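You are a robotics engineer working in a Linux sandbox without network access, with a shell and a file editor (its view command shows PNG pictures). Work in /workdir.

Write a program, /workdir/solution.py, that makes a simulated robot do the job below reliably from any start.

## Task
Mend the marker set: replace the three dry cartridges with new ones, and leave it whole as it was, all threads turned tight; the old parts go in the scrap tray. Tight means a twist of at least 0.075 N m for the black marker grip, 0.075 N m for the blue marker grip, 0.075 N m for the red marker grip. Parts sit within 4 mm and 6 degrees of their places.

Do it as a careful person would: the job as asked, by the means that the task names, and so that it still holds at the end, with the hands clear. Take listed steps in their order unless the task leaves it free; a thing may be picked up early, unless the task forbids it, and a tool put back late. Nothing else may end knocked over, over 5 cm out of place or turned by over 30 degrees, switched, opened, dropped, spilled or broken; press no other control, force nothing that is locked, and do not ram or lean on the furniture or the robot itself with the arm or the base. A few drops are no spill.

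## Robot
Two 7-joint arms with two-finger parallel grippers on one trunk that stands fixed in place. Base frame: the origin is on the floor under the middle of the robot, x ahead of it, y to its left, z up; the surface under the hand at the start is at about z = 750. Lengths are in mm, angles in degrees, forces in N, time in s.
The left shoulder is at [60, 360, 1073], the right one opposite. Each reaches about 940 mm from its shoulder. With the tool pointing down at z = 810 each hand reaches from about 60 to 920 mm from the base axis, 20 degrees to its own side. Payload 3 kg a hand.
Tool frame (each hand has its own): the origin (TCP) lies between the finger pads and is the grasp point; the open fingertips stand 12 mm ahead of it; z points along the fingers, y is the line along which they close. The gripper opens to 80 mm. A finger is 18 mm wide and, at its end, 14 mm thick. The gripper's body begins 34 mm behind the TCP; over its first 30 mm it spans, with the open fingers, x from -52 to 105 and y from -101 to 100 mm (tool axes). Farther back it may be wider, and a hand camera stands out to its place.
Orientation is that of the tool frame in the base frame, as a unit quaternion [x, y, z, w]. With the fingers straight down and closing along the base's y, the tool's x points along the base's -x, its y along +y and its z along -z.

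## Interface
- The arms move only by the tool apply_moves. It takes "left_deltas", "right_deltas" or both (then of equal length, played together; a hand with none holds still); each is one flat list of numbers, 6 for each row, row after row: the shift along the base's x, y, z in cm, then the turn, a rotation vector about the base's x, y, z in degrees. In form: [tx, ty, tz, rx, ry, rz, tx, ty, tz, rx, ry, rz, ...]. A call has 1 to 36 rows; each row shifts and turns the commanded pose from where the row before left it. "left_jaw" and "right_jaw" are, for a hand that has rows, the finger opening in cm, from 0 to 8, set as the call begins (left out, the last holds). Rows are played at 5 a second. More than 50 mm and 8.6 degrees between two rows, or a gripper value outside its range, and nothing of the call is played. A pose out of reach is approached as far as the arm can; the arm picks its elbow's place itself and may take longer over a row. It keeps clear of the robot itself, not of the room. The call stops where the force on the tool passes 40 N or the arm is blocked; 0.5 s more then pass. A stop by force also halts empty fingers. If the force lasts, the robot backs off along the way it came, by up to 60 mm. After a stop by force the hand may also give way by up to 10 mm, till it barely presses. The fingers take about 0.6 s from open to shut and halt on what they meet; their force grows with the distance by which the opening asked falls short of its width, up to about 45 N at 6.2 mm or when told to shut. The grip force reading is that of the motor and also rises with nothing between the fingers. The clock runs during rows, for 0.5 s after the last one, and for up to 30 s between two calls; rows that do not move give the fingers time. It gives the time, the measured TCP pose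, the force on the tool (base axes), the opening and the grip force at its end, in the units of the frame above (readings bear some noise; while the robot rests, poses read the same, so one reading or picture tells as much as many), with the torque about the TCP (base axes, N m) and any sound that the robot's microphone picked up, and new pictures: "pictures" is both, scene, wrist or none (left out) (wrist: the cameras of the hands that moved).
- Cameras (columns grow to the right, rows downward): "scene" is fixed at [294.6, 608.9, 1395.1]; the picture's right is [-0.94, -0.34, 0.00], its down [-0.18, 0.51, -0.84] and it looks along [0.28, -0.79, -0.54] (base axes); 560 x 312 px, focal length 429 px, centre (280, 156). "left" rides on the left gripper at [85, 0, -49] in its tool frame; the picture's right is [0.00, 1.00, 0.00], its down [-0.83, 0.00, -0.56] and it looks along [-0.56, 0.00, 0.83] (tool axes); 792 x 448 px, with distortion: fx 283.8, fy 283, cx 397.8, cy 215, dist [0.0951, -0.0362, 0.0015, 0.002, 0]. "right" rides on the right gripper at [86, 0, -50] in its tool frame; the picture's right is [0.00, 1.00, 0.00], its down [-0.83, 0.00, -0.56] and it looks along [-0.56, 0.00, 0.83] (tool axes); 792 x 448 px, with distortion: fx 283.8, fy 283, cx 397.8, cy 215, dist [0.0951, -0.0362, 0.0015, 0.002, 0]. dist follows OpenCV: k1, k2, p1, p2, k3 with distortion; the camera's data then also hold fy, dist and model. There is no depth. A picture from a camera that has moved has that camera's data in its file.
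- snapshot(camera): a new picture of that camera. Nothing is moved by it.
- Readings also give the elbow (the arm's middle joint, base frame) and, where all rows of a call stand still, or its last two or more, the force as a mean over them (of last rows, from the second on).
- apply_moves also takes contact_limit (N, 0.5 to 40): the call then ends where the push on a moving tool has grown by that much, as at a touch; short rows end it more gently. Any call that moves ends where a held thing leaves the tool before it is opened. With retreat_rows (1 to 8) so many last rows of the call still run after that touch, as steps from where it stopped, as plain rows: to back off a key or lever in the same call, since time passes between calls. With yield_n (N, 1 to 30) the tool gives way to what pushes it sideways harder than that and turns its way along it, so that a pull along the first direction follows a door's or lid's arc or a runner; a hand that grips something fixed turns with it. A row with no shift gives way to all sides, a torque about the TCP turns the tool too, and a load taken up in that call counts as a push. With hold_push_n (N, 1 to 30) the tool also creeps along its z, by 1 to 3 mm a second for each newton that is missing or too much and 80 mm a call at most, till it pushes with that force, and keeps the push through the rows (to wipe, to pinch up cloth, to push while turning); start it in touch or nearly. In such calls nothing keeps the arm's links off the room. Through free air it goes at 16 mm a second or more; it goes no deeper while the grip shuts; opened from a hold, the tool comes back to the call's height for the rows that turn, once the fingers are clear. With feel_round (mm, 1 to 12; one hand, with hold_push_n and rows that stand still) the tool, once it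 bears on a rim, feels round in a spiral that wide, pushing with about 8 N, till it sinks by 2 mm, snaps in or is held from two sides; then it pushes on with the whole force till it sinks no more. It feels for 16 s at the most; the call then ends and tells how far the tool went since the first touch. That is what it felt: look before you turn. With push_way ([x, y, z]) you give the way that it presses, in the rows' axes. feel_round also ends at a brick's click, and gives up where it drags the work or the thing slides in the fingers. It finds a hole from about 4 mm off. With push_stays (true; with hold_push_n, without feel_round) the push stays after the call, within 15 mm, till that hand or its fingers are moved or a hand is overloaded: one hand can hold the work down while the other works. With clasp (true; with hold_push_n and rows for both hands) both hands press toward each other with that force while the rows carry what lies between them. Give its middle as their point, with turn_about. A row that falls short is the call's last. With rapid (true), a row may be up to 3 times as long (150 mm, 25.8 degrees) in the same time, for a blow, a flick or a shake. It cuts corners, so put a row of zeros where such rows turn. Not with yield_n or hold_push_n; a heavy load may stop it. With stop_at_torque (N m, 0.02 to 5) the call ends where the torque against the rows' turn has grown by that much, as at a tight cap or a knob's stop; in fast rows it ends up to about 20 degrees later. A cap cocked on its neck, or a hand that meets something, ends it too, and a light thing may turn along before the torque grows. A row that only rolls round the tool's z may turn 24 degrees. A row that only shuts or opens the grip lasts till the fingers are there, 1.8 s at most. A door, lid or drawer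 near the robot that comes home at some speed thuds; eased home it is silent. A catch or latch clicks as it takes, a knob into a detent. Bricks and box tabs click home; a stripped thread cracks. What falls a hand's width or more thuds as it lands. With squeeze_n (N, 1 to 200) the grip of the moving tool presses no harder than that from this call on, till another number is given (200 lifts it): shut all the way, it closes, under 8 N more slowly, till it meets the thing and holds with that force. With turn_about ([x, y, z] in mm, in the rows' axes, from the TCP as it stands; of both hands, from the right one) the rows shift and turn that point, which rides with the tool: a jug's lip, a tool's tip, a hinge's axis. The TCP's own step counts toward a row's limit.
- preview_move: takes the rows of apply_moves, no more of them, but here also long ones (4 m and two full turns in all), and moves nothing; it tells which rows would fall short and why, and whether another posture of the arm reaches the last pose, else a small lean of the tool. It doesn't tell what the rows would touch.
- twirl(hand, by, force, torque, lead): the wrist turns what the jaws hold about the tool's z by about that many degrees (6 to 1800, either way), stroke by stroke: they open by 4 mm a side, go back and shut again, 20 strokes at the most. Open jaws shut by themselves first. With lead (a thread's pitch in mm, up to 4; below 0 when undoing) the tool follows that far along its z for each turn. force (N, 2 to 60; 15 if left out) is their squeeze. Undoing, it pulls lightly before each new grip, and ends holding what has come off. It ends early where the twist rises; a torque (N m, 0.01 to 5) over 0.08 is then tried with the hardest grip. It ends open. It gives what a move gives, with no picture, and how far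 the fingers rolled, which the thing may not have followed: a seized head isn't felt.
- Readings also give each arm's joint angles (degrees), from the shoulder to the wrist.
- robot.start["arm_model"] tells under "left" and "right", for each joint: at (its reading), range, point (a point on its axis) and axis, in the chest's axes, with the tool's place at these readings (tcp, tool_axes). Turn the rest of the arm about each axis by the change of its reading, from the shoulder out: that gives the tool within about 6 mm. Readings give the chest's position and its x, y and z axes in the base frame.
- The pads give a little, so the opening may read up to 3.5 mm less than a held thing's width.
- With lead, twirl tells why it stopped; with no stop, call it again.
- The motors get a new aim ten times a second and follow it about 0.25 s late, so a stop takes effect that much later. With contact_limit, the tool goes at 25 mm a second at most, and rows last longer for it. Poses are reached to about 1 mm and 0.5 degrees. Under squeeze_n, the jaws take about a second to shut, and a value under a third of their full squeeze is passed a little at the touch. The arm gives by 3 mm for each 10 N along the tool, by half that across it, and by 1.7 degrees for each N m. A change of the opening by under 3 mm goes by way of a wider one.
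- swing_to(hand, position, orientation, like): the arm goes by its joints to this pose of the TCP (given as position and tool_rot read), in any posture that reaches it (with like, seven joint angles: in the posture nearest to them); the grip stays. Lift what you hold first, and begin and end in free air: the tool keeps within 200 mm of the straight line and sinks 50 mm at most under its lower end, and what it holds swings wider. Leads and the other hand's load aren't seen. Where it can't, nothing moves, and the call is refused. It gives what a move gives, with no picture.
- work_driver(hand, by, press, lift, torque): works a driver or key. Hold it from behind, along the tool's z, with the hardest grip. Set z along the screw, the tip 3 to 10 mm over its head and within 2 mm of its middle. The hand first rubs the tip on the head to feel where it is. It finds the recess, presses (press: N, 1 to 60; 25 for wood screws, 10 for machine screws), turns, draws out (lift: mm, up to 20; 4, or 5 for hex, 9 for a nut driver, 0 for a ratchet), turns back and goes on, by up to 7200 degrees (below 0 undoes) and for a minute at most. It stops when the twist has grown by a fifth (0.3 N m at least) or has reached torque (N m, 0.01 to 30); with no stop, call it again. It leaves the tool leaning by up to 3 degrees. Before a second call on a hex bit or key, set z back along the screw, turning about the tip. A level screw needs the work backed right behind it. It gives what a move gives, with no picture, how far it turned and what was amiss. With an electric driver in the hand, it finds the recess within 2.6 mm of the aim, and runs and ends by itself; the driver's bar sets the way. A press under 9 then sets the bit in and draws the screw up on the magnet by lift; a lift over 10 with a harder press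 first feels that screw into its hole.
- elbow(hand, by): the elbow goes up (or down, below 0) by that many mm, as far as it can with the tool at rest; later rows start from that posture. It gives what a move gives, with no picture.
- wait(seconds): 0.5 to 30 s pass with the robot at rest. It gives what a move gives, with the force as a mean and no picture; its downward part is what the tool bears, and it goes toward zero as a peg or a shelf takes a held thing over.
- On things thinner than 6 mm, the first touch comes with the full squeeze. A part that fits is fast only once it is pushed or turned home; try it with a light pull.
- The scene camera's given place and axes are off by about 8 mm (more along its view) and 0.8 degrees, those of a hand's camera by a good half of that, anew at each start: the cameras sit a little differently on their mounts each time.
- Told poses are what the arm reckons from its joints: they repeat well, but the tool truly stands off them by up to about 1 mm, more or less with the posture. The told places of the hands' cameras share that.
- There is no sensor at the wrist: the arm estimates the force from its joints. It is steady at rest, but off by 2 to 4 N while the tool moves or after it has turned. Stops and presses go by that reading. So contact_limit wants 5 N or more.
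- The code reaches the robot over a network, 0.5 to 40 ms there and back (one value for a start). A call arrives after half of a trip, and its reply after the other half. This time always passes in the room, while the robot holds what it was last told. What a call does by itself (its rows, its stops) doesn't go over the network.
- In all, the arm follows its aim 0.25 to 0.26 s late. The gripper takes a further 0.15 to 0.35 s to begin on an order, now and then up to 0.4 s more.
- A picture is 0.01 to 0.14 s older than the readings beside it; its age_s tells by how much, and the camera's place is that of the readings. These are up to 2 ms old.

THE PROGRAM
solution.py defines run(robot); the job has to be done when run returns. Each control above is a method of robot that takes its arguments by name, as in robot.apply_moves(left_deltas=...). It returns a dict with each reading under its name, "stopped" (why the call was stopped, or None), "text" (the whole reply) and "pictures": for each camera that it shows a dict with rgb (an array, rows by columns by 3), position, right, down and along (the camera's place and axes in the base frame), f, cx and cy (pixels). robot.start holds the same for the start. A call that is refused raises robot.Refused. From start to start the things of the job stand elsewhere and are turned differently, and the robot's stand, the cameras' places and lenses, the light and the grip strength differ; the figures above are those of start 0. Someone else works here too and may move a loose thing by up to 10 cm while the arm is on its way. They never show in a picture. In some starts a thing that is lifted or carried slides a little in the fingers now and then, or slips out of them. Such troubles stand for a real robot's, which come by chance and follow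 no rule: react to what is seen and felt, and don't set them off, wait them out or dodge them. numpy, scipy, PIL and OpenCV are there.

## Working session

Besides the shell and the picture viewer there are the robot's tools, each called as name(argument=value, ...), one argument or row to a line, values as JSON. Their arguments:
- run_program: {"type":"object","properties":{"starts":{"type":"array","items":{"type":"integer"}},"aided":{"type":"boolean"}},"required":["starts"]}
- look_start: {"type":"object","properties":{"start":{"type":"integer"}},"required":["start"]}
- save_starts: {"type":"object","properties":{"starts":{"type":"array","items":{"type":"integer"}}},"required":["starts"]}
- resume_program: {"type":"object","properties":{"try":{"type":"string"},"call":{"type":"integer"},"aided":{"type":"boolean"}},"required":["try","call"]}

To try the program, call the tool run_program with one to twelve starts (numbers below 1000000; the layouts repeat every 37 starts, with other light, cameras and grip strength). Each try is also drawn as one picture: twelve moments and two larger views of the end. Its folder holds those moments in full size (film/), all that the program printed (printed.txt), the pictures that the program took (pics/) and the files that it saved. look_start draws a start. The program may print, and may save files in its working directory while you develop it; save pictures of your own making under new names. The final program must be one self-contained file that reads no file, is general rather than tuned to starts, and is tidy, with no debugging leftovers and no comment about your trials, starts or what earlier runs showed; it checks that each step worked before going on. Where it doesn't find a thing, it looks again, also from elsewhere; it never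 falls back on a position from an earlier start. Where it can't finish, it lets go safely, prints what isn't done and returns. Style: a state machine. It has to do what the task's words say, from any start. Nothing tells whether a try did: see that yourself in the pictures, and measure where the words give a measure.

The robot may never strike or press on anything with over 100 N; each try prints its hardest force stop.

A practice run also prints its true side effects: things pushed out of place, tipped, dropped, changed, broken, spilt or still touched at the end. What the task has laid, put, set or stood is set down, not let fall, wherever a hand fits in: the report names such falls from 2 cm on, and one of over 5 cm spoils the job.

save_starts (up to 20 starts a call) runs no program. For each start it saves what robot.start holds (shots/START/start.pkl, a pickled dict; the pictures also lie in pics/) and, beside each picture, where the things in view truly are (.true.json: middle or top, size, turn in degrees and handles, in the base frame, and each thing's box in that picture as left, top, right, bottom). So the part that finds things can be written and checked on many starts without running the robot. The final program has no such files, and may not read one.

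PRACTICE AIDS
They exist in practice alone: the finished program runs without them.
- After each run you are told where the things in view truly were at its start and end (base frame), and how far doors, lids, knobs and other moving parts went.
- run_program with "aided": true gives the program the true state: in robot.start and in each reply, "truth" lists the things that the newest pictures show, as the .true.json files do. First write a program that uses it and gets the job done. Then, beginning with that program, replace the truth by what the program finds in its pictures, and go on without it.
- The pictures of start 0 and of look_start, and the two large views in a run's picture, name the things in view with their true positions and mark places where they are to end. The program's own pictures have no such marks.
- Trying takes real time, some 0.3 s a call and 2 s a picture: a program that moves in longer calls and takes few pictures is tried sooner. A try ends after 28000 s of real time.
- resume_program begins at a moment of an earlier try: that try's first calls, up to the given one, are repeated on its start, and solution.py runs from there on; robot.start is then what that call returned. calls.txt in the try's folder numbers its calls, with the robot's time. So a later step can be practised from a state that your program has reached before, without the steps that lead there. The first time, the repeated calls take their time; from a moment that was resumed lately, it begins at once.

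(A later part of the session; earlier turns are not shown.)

```bash
cd /workdir && ls && cat build.sh && wc -l src/*.py && cat src/10_head.py src/20_plan.py
```

```text
aimerr.py
base.py
build.sh
cal
cam0.py
layouts.py
lg.py
mont.py
pics
pp.sh
runs
sh.py
shots
show.py
solution.py
solution_truth_014.py
src
start0
t_cal.py
t_geo.py
t_hook.py
t_plan.py
t_replay.py
t_search.py
t_show.py
t_survey.py
tab.py
v
vt.py
#!/bin/bash
# build.sh truth | dev | final
cd /workdir
case $1 in
truth) cat src/10_head.py src/20_plan.py src/30_arm.py src/50_bench.py src/dev_truth.py src/60_choice.py src/70_job.py src/dev_log.py > solution.py;;
dev) cat src/10_head.py src/20_plan.py src/30_arm.py src/40_*.py src/50_bench.py src/55_*.py src/60_choice.py src/70_job.py src/dev_log.py > solution.py;;
final) cat src/10_head.py src/20_plan.py src/30_arm.py src/40_*.py src/50_bench.py src/55_*.py src/60_choice.py src/70_job.py > solution.py;;
esac
python3 -c "import ast;ast.parse(open('solution.py').read())" && wc -l solution.py
   81 src/10_head.py
   96 src/20_plan.py
  133 src/30_arm.py
  228 src/40_vision.py
  130 src/50_bench.py
  170 src/55_eyes.py
  140 src/60_choice.py
  334 src/70_job.py
   81 src/dev_log.py
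  110 src/dev_truth.py
   47 src/exp_torque.py
 1550 total
"""Refill three markers: grips off, dry cartridges to the tray, new ones in, grips back on and tight.

Lengths are in mm, angles in degrees, forces in N, twists in N m.  A hand's pose is its TCP, a yaw about the
vertical and a tilt; the fingers always close along a level line.  With yaw 0 and tilt 0 they point down and the
camera is on the robot's side; a positive tilt points them away from the camera's side.
"""
from collections import namedtuple
from enum import Enum
from itertools import permutations, product

import cv2
import numpy as np
from scipy.spatial.transform import Rotation

UP = np.array([0.0, 0.0, 1.0])
SIDE = {"right": 1, "left": -1}
COLOURS = ("red", "blue", "black")

# Sizes of the parts.  Heights count from the table, or from the part's own foot.
TABLE_GUESS = 750.0
HOLDER_HALF, HOLDER_TOP, HOLDER_SHIFT = (28.0, 90.0), 34.0, -4.0
SOCKET_PITCH = 58.0
BARREL_RADIUS, NECK_RADIUS, SHOULDER, MOUTH, BORE_FLOOR = 11.8, 8.5, 73.4, 79.4, 9.4
GRIP_RADIUS, GRIP_GREY, GRIP_LENGTH, CAP_RADIUS, CAP_TAPER = 11.0, 36.5, 70.0, 9.15, 0.94
THREAD_PITCH, THREAD_TURN = 2.0, 730.0
INK_RADIUS, INK_BODY, INK_LENGTH, INK_PLUG, PLUG_TAPER, INK_FOOT = 6.0, 5.8, 95.0, 9.0, 0.9, 5.0
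BLOCK_HALF, BLOCK_TOP = (30.0, 62.0), 30.0
TRAY_HALF, TRAY_CORNER, TRAY_RIM, TRAY_FLOOR, TRAY_WALL = (62.5, 50.0), 10.0, 22.0, 4.0, 3.0

# How the parts are held: the grip by its upper edge with the cap just under the palm, a cartridge near its top.
GRIP_HOLD = 38.5
INK_HOLD = 86.5
TWIST_NEEDED = 0.075

Pose = namedtuple("Pose", "p yaw tilt")


class Stuck(Exception):
    """A step cannot be carried out."""


def unit(v):
    return v / np.maximum(np.linalg.norm(v, axis=-1, keepdims=True), 1e-9)


def dot(a, b):
    return np.sum(a * b, axis=-1, keepdims=True)


def wrap(angle, period=360.0):
    return (angle + period / 2) % period - period / 2


def heading(yaw):
    """The level unit vector at this yaw."""
    a = np.radians(yaw)
    return np.stack([np.cos(a), np.sin(a), np.zeros_like(a)], -1)


def bearing(v):
    return np.degrees(np.arctan2(v[..., 1], v[..., 0]))


def at_height(p, z):
    return np.array([p[0], p[1], z])


def rotation(vector):
    return Rotation.from_rotvec(vector, degrees=True).as_matrix()


def turned(yaw):
    """Axes, as columns, of a thing that stands upright at this yaw."""
    return np.stack([heading(yaw), heading(yaw + 90.0), UP], -1)


def tool_axes(yaw, tilt):
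    """The tool's axes as columns; takes arrays too."""
    yaw, tilt = np.broadcast_arrays(np.asarray(yaw, float), np.asarray(tilt, float))
    ahead, c, s = heading(yaw), np.cos(np.radians(tilt))[..., None], np.sin(np.radians(tilt))[..., None]
    return np.stack([-c * ahead - s * UP, heading(yaw + 90.0), s * ahead - c * UP], -1)


# ---------------------------------------------------------------------------------------------- reach and clearance

UPPER_ARM, FOREARM, FOREARM_KINK, WRIST_BACK, WRIST_OFFSET = 326.6, 392.8, 12.1, 207.0, 88.0
STRETCH_LIMIT, HOPELESS = 700.0, 100.0
Posture = namedtuple("Posture", "stretch bend roll wrist")
Block = namedtuple("Block", "p yaw half radius top")


def excess(value, limit, scale):
    """A cost that is 0 up to the limit and 1 at one scale beyond it."""
    return (np.maximum(value - limit, 0) / scale) ** 2


def posture(shoulder, side, p, yaw, tilt):
    """The elbow-up posture for these poses: shoulder-to-wrist distance, joints 6 and 7, and the wrist's place."""
    axes = tool_axes(yaw, tilt)
    z = axes[..., 2]
    hub = p - WRIST_BACK * z
    back = unit(shoulder - hub) + UP
    for _ in range(8):
        offset = unit(back - dot(back, z) * z)
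        wrist = hub + WRIST_OFFSET * offset
        line = unit(wrist - shoulder)
        span = np.linalg.norm(wrist - shoulder, axis=-1, keepdims=True)
        dip = np.arccos(np.clip((span ** 2 + FOREARM ** 2 - UPPER_ARM ** 2) / (2 * span * FOREARM), -1, 1))
        dip = dip + np.radians(FOREARM_KINK)
        back = np.sin(dip) * unit(UP - dot(UP, line) * line) - np.cos(dip) * line
    level_roll = side * (bearing(p - shoulder) - yaw)
    roll = -side * np.degrees(np.arctan2(dot(offset, axes[..., 1]), dot(offset, axes[..., 0])))[..., 0]
    bend = np.degrees(np.arcsin(np.clip(dot(back, offset), -1, 1)))[..., 0]
    return Posture(span[..., 0], bend, level_roll + wrap(roll - level_roll), wrist)


def strain(shoulder, side, p, yaw, tilt):
    """How awkward these poses are for the arm: 0 is easy, HOPELESS is out of its range."""
    q = posture(shoulder, side, p, yaw, tilt)
    roll = np.abs(q.roll + 45.0)
    sideways = np.sin(np.radians(tilt)) * np.sin(np.radians(yaw - bearing(p - shoulder)))
    awkward = excess(q.stretch, 660, 20) + excess(35, q.bend, 10) + excess(roll, 100, 15) + (sideways / 0.4) ** 2
    return awkward + excess(q.stretch, STRETCH_LIMIT, 0.8) + excess(12, q.bend, 1) + excess(roll, 145, 1)


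def box_skin(low, high, step):
    grids = [np.linspace(a, b, max(2, int(np.ceil((b - a) / step)) + 1)) for a, b in zip(low, high)]
    points = np.stack(np.meshgrid(*grids), -1).reshape(-1, 3)
    return points[np.any(np.isclose(points, low) | np.isclose(points, high), axis=1)]


def finger_boxes(opening):
    """The fingers as boxes in the tool's frame."""
    boxes = []
    for inner, outer, half, z0, z1 in ((0, 14, 9, -6, 12), (8, 22, 10, -20, -6), (10, 26, 11, -34, -20)):
        near, far = opening / 2 + inner, opening / 2 + outer
        boxes += [((-half, near, z0), (half, far, z1)), ((-half, -far, z0), (half, -near, z1))]
    return boxes


def hand_skin(opening):
    """Points on the fingers, the hand's body, its camera and the last link, in the tool's frame."""
    body = [((-21, -101, -55), (21, 101, -34)), ((-31, -102, -110), (31, 102, -55)), ((-53, -19, -82), (-28, 19, -43))]
    camera = box_skin((-13, -14, -13), (13, 14, 13), 7) @ Rotation.from_euler("y", 34, degrees=True).as_matrix()
    stalk = np.linspace((30, 0, -84), (78, 0, -62), 7)
    link = [46 * heading(a) - z * UP for a in range(0, 360, 20) for z in range(110, 261, 25)]
    return np.vstack([box_skin(*b, 6) for b in finger_boxes(opening)] + [box_skin(*b, 11) for b in body]
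                     + [camera + (90, 0, -66), stalk, link])


def column(p, radius, top):
    return Block(p, 0.0, (0.0, 0.0), radius, top)


def gap_to(points, block):
    """Distance of points from an upright block with rounded corners."""
    c, s = np.cos(np.radians(block.yaw)), np.sin(np.radians(block.yaw))
    dx, dy = points[..., 0] - float(block.p[0]), points[..., 1] - float(block.p[1])
    u, v = np.abs(float(c) * dx + float(s) * dy) - block.half[0], np.abs(float(c) * dy - float(s) * dx) - block.half[1]
    beside = np.hypot(np.maximum(u, 0), np.maximum(v, 0)) + np.minimum(np.maximum(u, v), 0) - block.radius
    return np.maximum(beside, points[..., 2] - float(block.top))


def clearance(shoulder, side, p, yaw, tilt, skin, blocks, table):
    """The least gap between the hand's skin at each pose and the blocks or the table."""
    axes = tool_axes(yaw, tilt).astype(np.float32)
    skin = skin.astype(np.float32) @ np.swapaxes(axes, -1, -2) + np.asarray(p, np.float32)[..., None, :]
    wrist = posture(shoulder, side, p, yaw, tilt).wrist
    gap = np.minimum(skin[..., 2].min(-1), wrist[..., 2] - 75) - table
    for block in blocks:
        gap = np.minimum(gap, np.minimum(gap_to(skin, block).min(-1), gap_to(wrist, block) - 75))
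    return gap


def grid(*values):
    """Every combination of the values, as one flat array for each of them."""
    return [g.ravel() for g in np.meshgrid(*[np.asarray(v, float) for v in values])]
```

```bash
cd /workdir && cat src/30_arm.py src/40_vision.py
```

```text
# ------------------------------------------------------------------------------------------------------------ the arms

ROW_SHIFT, ROW_TURN, ROW_ROLL, MAX_ROWS = 40.0, 7.6, 22.0, 36


def between(a, b, share):
    return Pose(*(u + share * (v - u) for u, v in zip(a, b)))


def raised(pose, by):
    return pose._replace(p=pose.p + by * UP)


def steps_along(start, path, shift=ROW_SHIFT, roll=ROW_ROLL):
    """The path cut into poses that lie one row apart."""
    poses = []
    for goal in path:
        swing, tip = goal.yaw - start.yaw, goal.tilt - start.tilt
        way = np.linalg.norm(goal.p - start.p)
        only_rolls = max(abs(start.tilt), abs(goal.tilt)) < 0.3 and way < 2
        count = int(np.ceil(max(way / shift, np.hypot(swing, tip) / (roll if only_rolls else ROW_TURN), 1)))
        poses += [between(start, goal, (k + 1) / count) for k in range(count)]
        start = goal
    return poses


def stacked(poses):
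    return Pose(*(np.array(column) for column in zip(*poses)))


class Arm:
    """One arm with its gripper and camera."""

    def __init__(self, robot, name):
        start = robot.start
        self.robot, self.name, self.side = robot, name, SIDE[name]
        self.shoulder = start["chest position"] + start["arm_model"][name]["point"][0] @ np.array(start["chest axes"])
        self.home = Pose(np.array([620.0, -510.0 * self.side, 1010.0]), 0.0, 0.0)
        self.camera_error = np.zeros(6)
        self.read(start)
        self.aim, self.drift = self.pose, np.zeros(6)

    def read(self, reply):
        self.reply = reply
        p = np.array(reply[f"{self.name}_position"], float)
        self.axes = Rotation.from_quat(reply[f"{self.name}_tool_rot"]).as_matrix()
        rough_yaw = bearing(p - self.shoulder) - self.side * reply[f"{self.name}_joint angles"][6]
        yaw = rough_yaw + wrap(bearing(self.axes[:, 1]) - 90.0 - rough_yaw)
        self.pose = Pose(p, yaw, np.degrees(np.arctan2(self.axes[:, 2] @ heading(yaw), -self.axes[2, 2])))
        self.width = reply[f"{self.name}_grip_width"]

    def strain(self, pose):
        return strain(self.shoulder, self.side, *pose)

    def clearance(self, pose, skin, blocks, table):
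        return clearance(self.shoulder, self.side, *pose, skin, blocks, table)

    def rows(self, poses):
        p, axes, rows = self.aim.p + self.drift[:3], rotation(self.drift[3:]) @ tool_axes(*self.aim[1:]), []
        for goal in poses:
            turn = Rotation.from_matrix(tool_axes(*goal[1:]) @ axes.T).as_rotvec(degrees=True)
            rows += [float(v) for v in (*(goal.p - p) / 10, *turn)]
            p, axes = goal.p, tool_axes(*goal[1:])
        return rows

    def note_drift(self):
        """In free air, most of the gap between aim and reading is drift; the next row takes it out."""
        turn = Rotation.from_matrix(self.axes @ tool_axes(*self.aim[1:]).T).as_rotvec(degrees=True)
        if np.linalg.norm(self.pose.p - self.aim.p) > 4.0 or np.linalg.norm(turn) > 1.2:
            self.aim = self.pose
        else:
            self.drift = 0.7 * np.concatenate([self.pose.p - self.aim.p, turn])

    def send(self, poses, opening=None, **options):
        """Plays one row for each pose and keeps track of the pose that the arm aims at."""
        if opening is not None:
            options[f"{self.name}_jaw"] = opening / 10
        self.read(self.robot.apply_moves(**{f"{self.name}_deltas": self.rows(poses)}, **options))
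        self.drift = np.zeros(6)
        if not self.reply["stopped"]:
            self.aim = poses[-1]
            return True
        way = stacked([between(a, b, share) for a, b in zip([self.aim] + poses, poses) for share in np.linspace(0, 1, 51)])
        miss = np.linalg.norm(way.p - self.pose.p, axis=1) + 0.3 * np.hypot(way.yaw - self.pose.yaw, way.tilt - self.pose.tilt)
        self.aim = Pose(*(v[np.argmin(miss)] for v in way)) if miss.min() < 3.0 else self.pose
        return False

    def move(self, *path, shift=ROW_SHIFT, roll=ROW_ROLL, **options):
        """Follows the path; False if the move was stopped."""
        poses = steps_along(self.aim, path, shift, roll)
        return all(self.send(poses[first:first + MAX_ROWS], **options) for first in range(0, len(poses), MAX_ROWS))

    def can_follow(self, path):
        poses = steps_along(self.aim, path)
        poses = poses[:-1][::len(poses) // (MAX_ROWS - 1) + 1] + poses[-1:]
        return "every row is in reach" in self.robot.preview_move(**{f"{self.name}_deltas": self.rows(poses)})["text"]

    def feel(self, goal, shift=6.0):
        """Goes to the goal by touch; False if something is in the way.  A touch counts when it repeats."""
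        origin, touched = self.aim, None
        for attempt in range(6):
            if self.move(goal, shift=shift, contact_limit=5 + attempt // 2):
                return True
            if touched is not None and np.linalg.norm(self.pose.p - touched) < 1.2:
                break
            touched, shift = self.pose.p, 2.0
            self.move(between(self.aim, origin, min(1.0, 3.0 / max(np.linalg.norm(touched - origin.p), 0.1))))
        return False

    def open(self, opening):
        self.send([self.aim], opening)

    def shut(self, force):
        self.send([self.aim] * 2, 0.0, squeeze_n=force)

    def twirl(self, squeeze, torque):
        """Screws down what lies between the fingers; True once the twist has risen to the torque."""
        self.read(self.robot.twirl(hand=self.name, by=200, force=squeeze, torque=torque, lead=THREAD_PITCH))
        self.aim = self.pose._replace(tilt=0.0)
        return "rose to the torque" in (self.reply["stopped"] or "")

    def raise_elbow(self):
        """Tilted poses push the elbow aside; this brings it back over the shoulder."""
        if 25.0 < abs(self.reply[f"{self.name}_joint angles"][2]):
            self.read(self.robot.elbow(hand=self.name, by=400))
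            self.note_drift()

    def look(self):
        self.send([self.aim], pictures="wrist")
        self.note_drift()
        return View(self.reply["pictures"][self.name], self)


# ------------------------------------------------------------------------------------------------- pictures and shapes

Place = namedtuple("Place", "p axes")
Shape = namedtuple("Shape", "outline low high colour taper", defaults=[1.0])
Body = namedtuple("Body", "shapes place")
Match = namedtuple("Match", "place change support count")
SCAN_STEP, ROUND = 2.5, 32


def to_world(place, points):
    return place.p + points @ place.axes.T


def to_local(place, points):
    return (points - place.p) @ place.axes


def disc(radius, at=(0.0, 0.0), corners=ROUND):
    return at + radius * heading(np.arange(corners) * 360.0 / corners)[:, :2]


def rectangle(half, at=(0.0, 0.0), radius=0.0):
    quarters = [heading(90.0 * k + np.linspace(0, 90, 4 if radius else 1))[:, :2] for k in range(4)]
    signs = ((1, 1), (-1, 1), (-1, -1), (1, -1))
    return at + np.vstack([np.subtract(half, radius) * sign + radius * arc for sign, arc in zip(signs, quarters)])


def faces(shape):
    """The planes round a convex prism, as outward normals and offsets: its sides, then its foot and its top."""
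    along = unit(np.roll(shape.outline, -1, 0) - shape.outline)
    sides = np.column_stack([along[:, 1], -along[:, 0], np.zeros(len(along))])
    offsets = np.sum(sides[:, :2] * shape.outline, 1)
    return np.vstack([sides, -UP, UP]), np.append(offsets, (-shape.low, shape.high))


def hidden(bodies, eye, points):
    """Which of the points lie behind one of the bodies."""
    points = points + 1.5 * unit(eye - points)
    covered = np.zeros(len(points), bool)
    for body in bodies:
        start = to_local(body.place, eye)
        rays = to_local(body.place, points) - start
        for shape in body.shapes:
            normals, offsets = faces(shape)
            slope = rays @ normals.T + 1e-9
            crossing = (offsets - normals @ start) / slope
            covered |= np.where(slope < 0, crossing, 0.0).max(1) < np.where(slope > 0, crossing, 1.0).min(1).clip(None, 1.0)
    return covered


def contour(shape, eye, step):
    """Points along the prism's outline as seen from the eye, and the outline's direction at each."""
    normals, offsets = faces(shape)
    *sides, foot, top = normals @ eye > offsets
    sides, count = np.array(sides), len(shape.outline)
    low = np.column_stack([shape.outline, np.full(count, shape.low)])
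    high = low.mean(0) + shape.taper * (low - low.mean(0)) + (shape.high - shape.low) * UP
    lines = ((low, np.roll(low, -1, 0), sides != foot), (high, np.roll(high, -1, 0), sides != top),
             (low, high, sides != np.roll(sides, 1)))
    starts = np.vstack([a[shown] for a, _, shown in lines])
    spans = np.vstack([(b - a)[shown] for a, b, shown in lines])
    lengths = np.linalg.norm(spans, axis=1)
    ends = np.cumsum(lengths)
    marks = np.arange(step / 2, lengths.sum(), step)
    line = np.searchsorted(ends, marks)
    return starts[line] + spans[line] * (1 - (ends[line] - marks) / lengths[line])[:, None], unit(spans[line])


def likeness(rgb, colour):
    """How much the pixels look like that colour; a difference of 1 is a clear contrast."""
    r, g, b = np.moveaxis(rgb + 10.0, -1, 0)
    if colour == "red":
        return 3.0 * (r - g) / (r + g)
    if colour == "blue":
        return 3.0 * (b - g) / (b + g)
    if colour == "wood":
        return 6.0 * (g - b) / (g + b)
    if colour == "black":
        return -2.0 * np.log(np.maximum(np.maximum(r, g), b))
    return 2.0 * np.log(np.minimum(np.minimum(r, g), b))


class View:
    """A picture from a hand's camera.  What the fingers cover reads as NaN."""

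    def __init__(self, picture, arm):
        self.arm, self.tool, self.width = arm, Place(arm.pose.p, arm.axes), arm.width
        self.told = Place(np.array(picture["position"]), np.stack([picture[k] for k in ("right", "down", "along")], -1))
        self.focal = np.array([picture["f"], picture.get("fy", picture["f"])])
        self.centre = np.array([picture["cx"], picture["cy"]])
        self.distortion = picture.get("dist", np.zeros(5))
        self.whole = cv2.GaussianBlur(picture["rgb"].astype(np.float32), (0, 0), 0.7)
        self.remount()

    def mounted(self, error):
        """The camera's place if it sits off its mount by this shift and turn."""
        return Place(to_world(self.told, error[:3]), self.told.axes @ rotation(error[3:]))

    def remount(self):
        self.camera, self.rgb = self.mounted(self.arm.camera_error), self.whole.copy()
        for box in finger_boxes(self.width):
            corners = self.project(to_world(self.tool, np.stack(grid(*zip(*box)), -1)))
            hull = cv2.convexHull(np.round(corners).astype(np.int32))
            cv2.fillConvexPoly(self.rgb, hull, (np.nan,) * 3)

    def project(self, points, camera=None):
        x, y, depth = np.moveaxis(to_local(camera or self.camera, points), -1, 0)
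        x, y = x / np.maximum(depth, 1.0), y / np.maximum(depth, 1.0)
        k1, k2, p1, p2, k3 = self.distortion
        r2 = np.minimum(x * x + y * y, 2.6)
        scale = 1 + r2 * (k1 + r2 * (k2 + r2 * k3))
        bent = (x * scale + 2 * p1 * x * y + p2 * (r2 + 2 * x * x), y * scale + 2 * p2 * x * y + p1 * (r2 + 2 * y * y))
        return np.where((r2 < 2.6)[..., None], self.centre + self.focal * np.stack(bent, -1), -1000.0)

    def pixels(self, at):
        flat = at.reshape(len(at), -1, 2).astype(np.float32)
        found = cv2.remap(self.rgb, flat, None, cv2.INTER_LINEAR, borderValue=(np.nan,) * 3)
        return found.reshape(*at.shape[:-1], 3)

    def colours(self, points):
        return self.pixels(self.project(points))


class Edges:
    """A body's outline in one view, with the steps in the picture that each of its points may belong to."""

    def __init__(self, view, camera, body, others, reach):
        eye, parts = to_local(body.place, camera.p), []
        for shape in body.shapes:
            if shape.colour:
                middle = np.append(shape.outline.mean(0), (shape.low + shape.high) / 2)
                points, ways = contour(shape, eye, 4.0 * np.linalg.norm(eye - middle) / view.focal[0])
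                on_end = (np.abs(ways[:, 2]) < 0.5) & (len(shape.outline) == ROUND)
                worth = np.where(on_end, 2.5, 1.0) * (0.4 if shape.colour == "black" else 1.0)
                parts.append((points, ways, worth, np.tile(middle, (len(points), 1)), np.full(len(points), shape.colour)))
        points, ways, worth, middles, colours = (np.concatenate(column) for column in zip(*parts))
        at, ahead, inside = (view.project(to_world(body.place, q), camera) for q in (points, points + 0.2 * ways, middles))
        along = unit(ahead - at)
        outward = along[:, ::-1] * (1, -1)
        outward *= np.sign(dot(outward, at - inside))
        self.offsets = np.arange(-reach - 2.0, reach + 2.1, 0.5)
        across = at[:, None] + self.offsets[:, None] * outward[:, None]
        profile = np.mean([view.pixels(across + k * along[:, None]) for k in (-1.5, 0.0, 1.5)], 0)
        keep = np.isfinite(profile[:, len(self.offsets) // 2, 0])
        keep &= ~hidden([body, *others], camera.p, to_world(body.place, points))
        self.view, self.points, self.at, self.outward, self.colours = view, points[keep], at[keep], outward[keep], colours[keep]
        self.worth = worth[keep]
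        self.find_steps(profile[keep])

    def find_steps(self, profile):
        """Finds the peaks of contrast across the outline and weighs them by how well their inner side fits."""
        inner, outer = profile[:, :-8], profile[:, 8:]
        slope = np.linalg.norm(profile[:, 4:] - profile[:, :-4], axis=-1)
        before, peak, after = slope[:, 1:-3], slope[:, 2:-2], slope[:, 3:-1]
        self.offsets = self.offsets[4:-4] + 0.25 * (after - before) / np.maximum(2 * peak - before - after, 1e-6)
        weight = (peak >= before) * (peak > after) * np.clip(peak / (8.0 + 0.06 * (inner + outer).mean(-1)) - 0.5, 0, 1)
        for colour in set(self.colours):
            own = self.colours == colour
            inside = likeness(inner[own], colour)
            least = {"grey": 1.0, "white": 0.35, "black": 0.35}.get(colour, 0.0)
            weight[own] *= np.clip(2.5 * (inside - likeness(outer[own], colour)), least, 1)
            if colour in ("red", "blue", "wood"):
                weight[own] *= np.clip(4.0 * inside - 1.0, 0, 1)
            else:
                weight[own] *= np.clip(3.0 - 4.0 * np.maximum(likeness(inner[own], "red"), likeness(inner[own], "blue")), 0, 1)
        self.weight = np.nan_to_num(weight)
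        self.offsets = np.where(self.weight > 0, self.offsets, 0.0)

    def shift(self, place, camera):
        """How far outward the points move, in pixels, with the body and the camera in these places."""
        return dot(self.view.project(to_world(place, self.points), camera) - self.at, self.outward)[:, 0]


def fit(views, shapes, arrange, spread, others=(), reaches=(10.0, 3.0)):
    """Moves a body till its outline lies on edges in the views.

    arrange(change) gives the body's place and the cameras' places; spread is how far each number of the change is
    expected to be from 0.  The match's support is the share of the outline that has found an edge.
    """
    spread, change = np.asarray(spread, float), np.zeros(len(spread))
    for reach in reaches:
        place, cameras = arrange(change)
        seen = [Edges(view, camera, Body(shapes, place), others, reach) for view, camera in zip(views, cameras)]
        nudged = [arrange(change + 0.05 * step) for step in np.eye(len(change))]
        slopes = np.stack([np.concatenate([e.shift(moved, c) for e, c in zip(seen, eyes)]) for moved, eyes in nudged], -1) / 0.05
        offsets, weight, worth = (np.concatenate([getattr(e, k) for e in seen]) for k in ("offsets", "weight", "worth"))
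        step = np.zeros(len(change))
        for blur in np.geomspace(0.7 * reach, 0.8, 14):
            miss = offsets - (slopes @ step)[:, None]
            pull = weight * np.exp(-0.5 * (miss / blur) ** 2)
            share = worth[:, None] * pull / (pull.sum(1, keepdims=True) + 0.15) / (3.0 * blur) ** 2
            stiffness = slopes.T @ (slopes * share.sum(1)[:, None]) + np.diag(spread ** -2)
            step = step + np.linalg.solve(stiffness, slopes.T @ (share * miss).sum(1) - (change + step) / spread ** 2)
        change = change + step
    found = (weight * (np.abs(offsets - (slopes @ step)[:, None]) < 1.3)).max(1, initial=0.0)
    return Match(arrange(change)[0], change, float(found @ worth / (worth.sum() + 3.0)), float(worth.sum()))


def scan(views, contrasts, middle, reach, turns, most=4):
    """The best places, within reach of the middle, for a thing that shows these contrasts.

    Each contrast is a colour, a point of the thing that should look like it, and a point that should do so less.
    """
    size, margin = int(reach / SCAN_STEP), 44
    line = SCAN_STEP * np.arange(-size - margin, size + margin + 1)
    floor = middle + np.stack([*np.meshgrid(line, line, indexing="ij"), np.zeros((len(line),) * 2)], -1)
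    total, count = np.zeros((2, len(turns), 2 * size + 1, 2 * size + 1), np.float32)
    for view in views:
        planes = {}
        for k, axes in enumerate(turns):
            for colour, *pair in contrasts:
                values = []
                for x, y, z in np.round(np.array(pair) @ axes.T / (SCAN_STEP, SCAN_STEP, 1.0)).astype(int):
                    if (colour, z) not in planes:
                        planes[colour, z] = likeness(view.colours(floor + z * UP), colour)
                    values.append(planes[colour, z][margin + x:len(line) - margin + x, margin + y:len(line) - margin + y])
                contrast = np.clip(values[0] - values[1], -0.5, 1.0)
                shown = np.isfinite(contrast)
                total[k] += np.where(shown, contrast, 0.0)
                count[k] += shown
    score, found = total / (count + 0.5 * len(contrasts)), []
    for _ in range(most):
        k, i, j = np.unravel_index(np.argmax(score), score.shape)
        found.append((float(score[k, i, j]), Place(floor[margin + i, margin + j], turns[k])))
        score[:, max(i - 5, 0):i + 6, max(j - 5, 0):j + 7] = -1.0
    return found
```

```bash
cd /workdir && cat src/50_bench.py src/55_eyes.py
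```

```text
# ---------------------------------------------------------------------------------------------- what is on the table

Spot = namedtuple("Spot", "p yaw")
Hold = namedtuple("Hold", "foot axis")
TRAY_SHAPES = [Shape(rectangle(TRAY_HALF, radius=TRAY_CORNER) / 1.02, 0.0, TRAY_RIM, "white", 1.02)]
BLOCK_SHAPES = [Shape(rectangle(BLOCK_HALF), 0.0, BLOCK_TOP, "wood")]


def leaning(axis):
    """Axes, as columns, whose third one is this."""
    return rotation(unit(np.cross(UP, axis)) * np.degrees(np.arccos(np.clip(axis[2], -1, 1))))


def standing(spot):
    return Place(spot.p, turned(spot.yaw))


class Stick:
    """A marker's grip with its cap, or a cartridge: a round thing with a foot and an axis."""

    def __init__(self, kind, colour):
        self.kind, self.colour = kind, colour
        if kind == "grip":
            self.name, self.length, self.radius, self.hold = f"{colour} grip", GRIP_LENGTH, GRIP_RADIUS, GRIP_HOLD
            self.shapes = [Shape(disc(GRIP_RADIUS), 0.4, GRIP_GREY - 2.5, "grey"),
                           Shape(disc(CAP_RADIUS), GRIP_GREY, GRIP_LENGTH, colour, CAP_TAPER)]
        else:
            self.name, self.length, self.radius, self.hold = f"{kind} {colour} cartridge", INK_LENGTH, INK_RADIUS, INK_HOLD
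            body, plug = (colour, "white") if kind == "new" else ("white", colour)
            self.shapes = [Shape(disc(INK_BODY), 0.0, INK_LENGTH - INK_PLUG, body),
                           Shape(disc(INK_RADIUS), INK_LENGTH - INK_PLUG, INK_LENGTH, plug, PLUG_TAPER)]
        self.place = "block" if kind == "new" else "barrel"
        self.foot, self.axis = None, UP

    @property
    def upright(self):
        return self.axis[2] > 0.95

    @property
    def middle(self):
        return self.foot + self.axis * self.length / 2

    def body(self):
        return Body(self.shapes, Place(self.foot, leaning(self.axis)))

    def block(self, trim=0.0):
        if self.upright:
            return column(self.foot, self.radius, self.foot[2] + self.length - trim)
        return Block(self.middle, bearing(self.axis), (self.length / 2 * np.hypot(*self.axis[:2]), 0.0), self.radius,
                     self.middle[2] + self.length / 2 * abs(self.axis[2]) + self.radius)


class Marker:
    def __init__(self, colour):
        self.colour, self.socket, self.tight = colour, 0.0, False
        self.grip, self.dry, self.new = self.sticks = [Stick(kind, colour) for kind in ("grip", "dry", "new")]

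    def seat_height(self, stick):
        """How high over the table the stick's foot is when it is on or in this marker."""
        if stick.kind != "grip":
            return BORE_FLOOR
        return SHOULDER + THREAD_PITCH * THREAD_TURN / 360 * (self.new.place == "barrel" and not self.tight)

    def shapes(self):
        """The barrel with all that is in and on it, round the marker's own axis."""
        shapes = [Shape(disc(BARREL_RADIUS, corners=6), INK_FOOT, SHOULDER, self.colour),
                  Shape(disc(NECK_RADIUS), SHOULDER, MOUTH, self.colour)]
        for stick in self.sticks:
            if stick.place == "barrel":
                up = self.seat_height(stick)
                shapes += [shape._replace(low=shape.low + up, high=shape.high + up) for shape in stick.shapes]
        return shapes


class Bench:
    """Where everything was last seen."""

    def __init__(self):
        self.table = TABLE_GUESS
        self.holder = self.tray = self.ink_block = None
        self.markers = [Marker(colour) for colour in COLOURS]
        self.sticks = [stick for marker in self.markers for stick in marker.sticks]

    def by_holder(self, ahead, left, up=0.0):
        return at_height(self.holder.p, self.table) + turned(self.holder.yaw) @ (ahead, left, up)

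    def seat(self, marker, stick):
        """Where the stick's foot is when it is on or in its marker."""
        return self.by_holder(0.0, marker.socket, marker.seat_height(stick))

    def settle_sticks(self):
        for marker in self.markers:
            for stick in marker.sticks:
                if stick.place == "barrel":
                    stick.foot, stick.axis = self.seat(marker, stick), UP

    def holder_shapes(self, sockets=None):
        outline = rectangle(HOLDER_HALF, (HOLDER_SHIFT, 0.0))
        shapes = [Shape(outline, 0.0, HOLDER_TOP - 0.1, None), Shape(outline, HOLDER_TOP - 0.1, HOLDER_TOP, "white")]
        for marker, socket in zip(self.markers, sockets or [marker.socket for marker in self.markers]):
            shapes += [shape._replace(outline=shape.outline + (0.0, socket)) for shape in marker.shapes()]
        return shapes

    def bodies(self, skip=None):
        """Everything that may hide something, without the thing to skip."""
        found = [stick.body() for stick in self.sticks if stick is not skip and stick.place != "barrel" and stick.foot is not None]
        if self.holder is not None and self.holder is not skip:
            found.append(Body(self.holder_shapes(), standing(self.holder)))
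        if self.ink_block is not None and self.ink_block is not skip:
            found.append(Body(BLOCK_SHAPES, standing(self.ink_block)))
        return found

    def blocks(self, skip=(), trim=0.0):
        """Everything that a hand must keep clear of.  Upright grips count as lower by trim."""
        found = [Block(self.by_holder(HOLDER_SHIFT, 0.0), self.holder.yaw, HOLDER_HALF, 0.0, self.table + HOLDER_TOP)]
        for marker in self.markers:
            socket = self.by_holder(0.0, marker.socket)
            found += [column(socket, BARREL_RADIUS, self.table + SHOULDER), column(socket, NECK_RADIUS, self.table + MOUTH)]
        found += [stick.block(trim * (stick.kind == "grip")) for stick in self.sticks
                  if stick not in skip and stick.place != "hand" and stick.foot is not None]
        if self.ink_block is not None:
            found.append(Block(*self.ink_block, BLOCK_HALF, 0.0, self.table + BLOCK_TOP))
        if self.tray is not None:
            axes, (a, b), wall = turned(self.tray.yaw), TRAY_HALF, TRAY_WALL / 2
            for sign in (1, -1):
                for offset, half in (((sign * (a - wall), 0, 0), (wall, b)), ((0, sign * (b - wall), 0), (a, wall))):
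                    found.append(Block(self.tray.p + axes @ offset, self.tray.yaw, half, 0.0, self.table + TRAY_RIM))
        return found


# ------------------------------------------------------------------------------------------------- finding the things

WORK_AREA, WORK_REACH, MOVE_REACH = np.array([620.0, 0.0, TABLE_GUESS]), 420.0, 300.0
GOOD_SUPPORT, FEW_POINTS, WIDE = 0.45, 12.0, (16.0, 6.0, 3.0)


def round_contrasts(shapes, lowest=0.0):
    """What a stack of round shapes looks like: each one against what is beside it, and against the next one."""
    contrasts, bands = [], []
    for shape in shapes:
        colour, low = shape.colour.replace("grey", "white"), max(shape.low, lowest)
        heights = np.linspace(low, shape.high, 3 + int((shape.high - low) / 25))[1:-1]
        beside = 1.5 * (np.abs(shape.outline).max() + 2.0) * heading(np.arange(0, 360, 90))
        contrasts += [(colour, z * UP, z * UP + side) for z in heights for side in beside]
        bands.append((colour, heights * UP[:, None]))
    for (lower, below), (upper, above) in zip(bands, bands[1:]):
        contrasts += [(lower, below[:, -1], above[:, 0]), (upper, above[:, 0], below[:, -1])] * 3
    return contrasts


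def flat_contrasts(half, height, colour):
    """What the top of a box looks like: just inside its sides against just outside."""
    contrasts = []
    for out, along in (((1, 0), (0, 1)), ((-1, 0), (0, 1)), ((0, 1), (1, 0)), ((0, -1), (1, 0))):
        for share in (-0.7, -0.25, 0.25, 0.7):
            point = np.append(half * (out + share * np.array(along)), height)
            contrasts.append((colour, point - 7.0 * np.append(out, 0), point + 9.0 * np.append(out, 0)))
    return contrasts


def best_match(matches):
    return max(matches, key=lambda match: match.support, default=Match(None, None, 0.0, 0.0))


class Eyes:
    """Keeps the bench up to date from pictures.  To see is to look at the known place, to search is to look round."""

    def __init__(self, bench):
        self.bench = bench

    def spot(self, match):
        return Spot(at_height(match.place.p, self.bench.table), bearing(match.place.axes[:, 0]))

    def fit_flat(self, views, shapes, spot, others=(), slack=1.0, reaches=(12.0, 3.0)):
        def arrange(change):
            return Place(spot.p + change[:3], turned(spot.yaw + change[3])), [view.camera for view in views]

        return fit(views, shapes, arrange, (4.0, 4.0, slack, 2.0), others, reaches)

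    def fit_stick(self, views, stick, place):
        """An upright stick may shift; one that lies may also turn, and rest with one end on something."""
        lying, others = place.axes[2, 2] < 0.95, self.bench.bodies(skip=stick)
        middle, level = to_world(place, stick.length / 2 * UP), unit(np.cross(UP, place.axes[:, 2]))

        def arrange(change):
            axes = rotation(change[3] * UP + change[4] * level) @ place.axes if lying else place.axes
            return Place(middle + change[:3] - stick.length / 2 * axes[:, 2], axes), [view.camera for view in views]

        return fit(views, stick.shapes, arrange, (4.0, 4.0, 0.7) + (5.0, 1.0) * int(lying), others)

    # ---- the holder with the markers

    def holder_in(self, view):
        """The best match of the holder, with the markers' sockets, that agrees with a red and a blue marker."""
        bench, found, matches = self.bench, [], []
        area = (bench.holder.p, MOVE_REACH) if bench.holder else (WORK_AREA, WORK_REACH)
        for marker in bench.markers[:2]:
            barrel, _, *above = marker.shapes()
            shapes = [barrel] + above[:2] * (marker.grip.place == "barrel")
            found.append(scan([view], round_contrasts(shapes, HOLDER_TOP), *area, [np.eye(3)]))
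        for (_, red), (_, blue) in product(*found):
            yaw = wrap(bearing(blue.p - red.p) - 90.0, 180.0)
            left = heading(yaw + 90.0)
            for sockets in permutations((-SOCKET_PITCH, 0.0, SOCKET_PITCH)):
                if abs((blue.p - red.p) @ left - (sockets[1] - sockets[0])) < 10.0:
                    spot = Spot((red.p + blue.p - (sockets[0] + sockets[1]) * left) / 2, yaw)
                    matches.append((self.fit_flat([view], bench.holder_shapes(sockets), spot, slack=10.0, reaches=WIDE), sockets))
        matches = [(match, sockets) for match, sockets in matches if match.support > GOOD_SUPPORT and match.count > 60]
        return max(matches, key=lambda pair: pair[0].support, default=None)

    def search_holder(self, views):
        """Gives the views that agree on the order of the markers, each with the holder's place as it shows there."""
        found = [(view, *pair) for view in views if (pair := self.holder_in(view))]
        if not found:
            return []
        order = max((sockets for *_, sockets in found), key=lambda o: sum(m.support for _, m, sockets in found if sockets == o))
        found = [(view, match) for view, match, sockets in found if sockets == order]
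        for marker, socket in zip(self.bench.markers, order):
            marker.socket = socket
        self.set_holder(best_match(match for _, match in found))
        return found

    def set_holder(self, match):
        self.bench.holder = self.spot(match)
        self.bench.settle_sticks()

    def calibrate(self, arm, views):
        """Learns how the hand's camera sits, and the table's height, from views of the holder from several sides."""
        bench, found = self.bench, self.search_holder(views)
        if len(found) < 2:
            return False
        yaw, spread = bench.holder.yaw, np.array([8.0, 8.0, 3.0, 4.0, 4.0, 9.0])
        terms = np.vstack([np.hstack([np.eye(3), -view.told.axes]) for view, _ in found])
        gaps = np.concatenate([match.place.p - bench.holder.p for _, match in found])
        rough = np.linalg.solve(terms.T @ terms + np.diag(spread ** -2), terms.T @ gaps)

        def error(change):
            return np.append(rough[3:] + change[3:6], change[6:9])

        def arrange(change):
            return Place(bench.holder.p + rough[:3] + change[:3], turned(yaw + change[9])), [v.mounted(error(change)) for v in views]

        match = fit(views, bench.holder_shapes(), arrange, (*spread, 0.6, 0.6, 0.6, 3.0), reaches=WIDE)
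        if match.support < 0.65:
            return False
        arm.camera_error, bench.table = error(match.change), match.place.p[2]
        self.set_holder(match)
        return True

    def see_holder(self, views):
        bench = self.bench
        match = self.fit_flat(views, bench.holder_shapes(), bench.holder, bench.bodies(skip=bench.holder))
        if match.support > GOOD_SUPPORT:
            self.set_holder(match)
        return match

    # ---- the tray and the block of new cartridges

    def search_flat(self, views, shapes, contrasts, others):
        turns = [turned(yaw) for yaw in np.arange(-90.0, 90.0, 10.0)]
        guesses = scan(views, contrasts, self.bench.by_holder(60.0, 0.0), MOVE_REACH, turns)
        return best_match(self.fit_flat(views, shapes, Spot(place.p, bearing(place.axes[:, 0])), others, reaches=WIDE)
                          for _, place in guesses)

    def search_tray(self, views):
        return self.search_flat(views, TRAY_SHAPES, flat_contrasts(TRAY_HALF, TRAY_RIM, "white"), self.bench.bodies())

    def search_block(self, views):
        return self.search_flat(views, BLOCK_SHAPES, flat_contrasts(BLOCK_HALF, BLOCK_TOP, "wood"), self.bench.bodies(skip=self.bench.ink_block))

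    # ---- grips and cartridges

    def search_upright(self, views, stick, middle, reach, lowest=0.0):
        guesses = scan(views, round_contrasts(stick.shapes, lowest), middle, reach, [np.eye(3)])
        return [(score, self.fit_stick(views, stick, place)) for score, place in guesses]

    def search_lying(self, views, stick, middle, reach):
        half = stick.length / 2 * UP
        contrasts = [(colour, a - half, b - half) for colour, a, b in round_contrasts(stick.shapes)]
        guesses = scan(views, contrasts, middle + stick.radius * UP, reach, [leaning(way) for way in heading(np.arange(0.0, 360.0, 8.0))])
        return [(score, self.fit_stick(views, stick, place._replace(p=to_world(place, -half)))) for score, place in guesses]

    def fit_held(self, view, stick, hold):
        """The stick can shift along the pads and turn between them.  Blur may make it look thicker or thinner."""
        def arrange(change):
            turn, swell = view.tool.axes @ rotation((change[4], change[3], 0.0)), 1.0 + change[5] / 100
            return Place(view.tool.p + turn @ (hold.foot + change[:3]), leaning(turn @ hold.axis) * (swell, swell, 1.0)), [view.camera]

        return fit([view], stick.shapes, arrange, (1.2, 0.5, 3.0, 3.0, 0.7, 5.0), reaches=(8.0, 3.0))

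    def held_match(self, view, stick, hold):
        match = self.fit_held(view, stick, hold)
        if match.support < 0.75:
            for slide, turn in product((0.0, -3.5, 3.5, 7.0, 10.5, 14.0, 18.0), (0, -4, 4, -8, 8, -13, 13, -19, 19, -26, 26)):
                axes = rotation((0.0, turn, 0.0))
                other = self.fit_held(view, stick, Hold(axes @ (hold.foot - slide * hold.axis), axes @ hold.axis))
                match = best_match([match, other._replace(support=other.support - 0.004 * (abs(slide) + abs(turn) / 2))])
        return match
```

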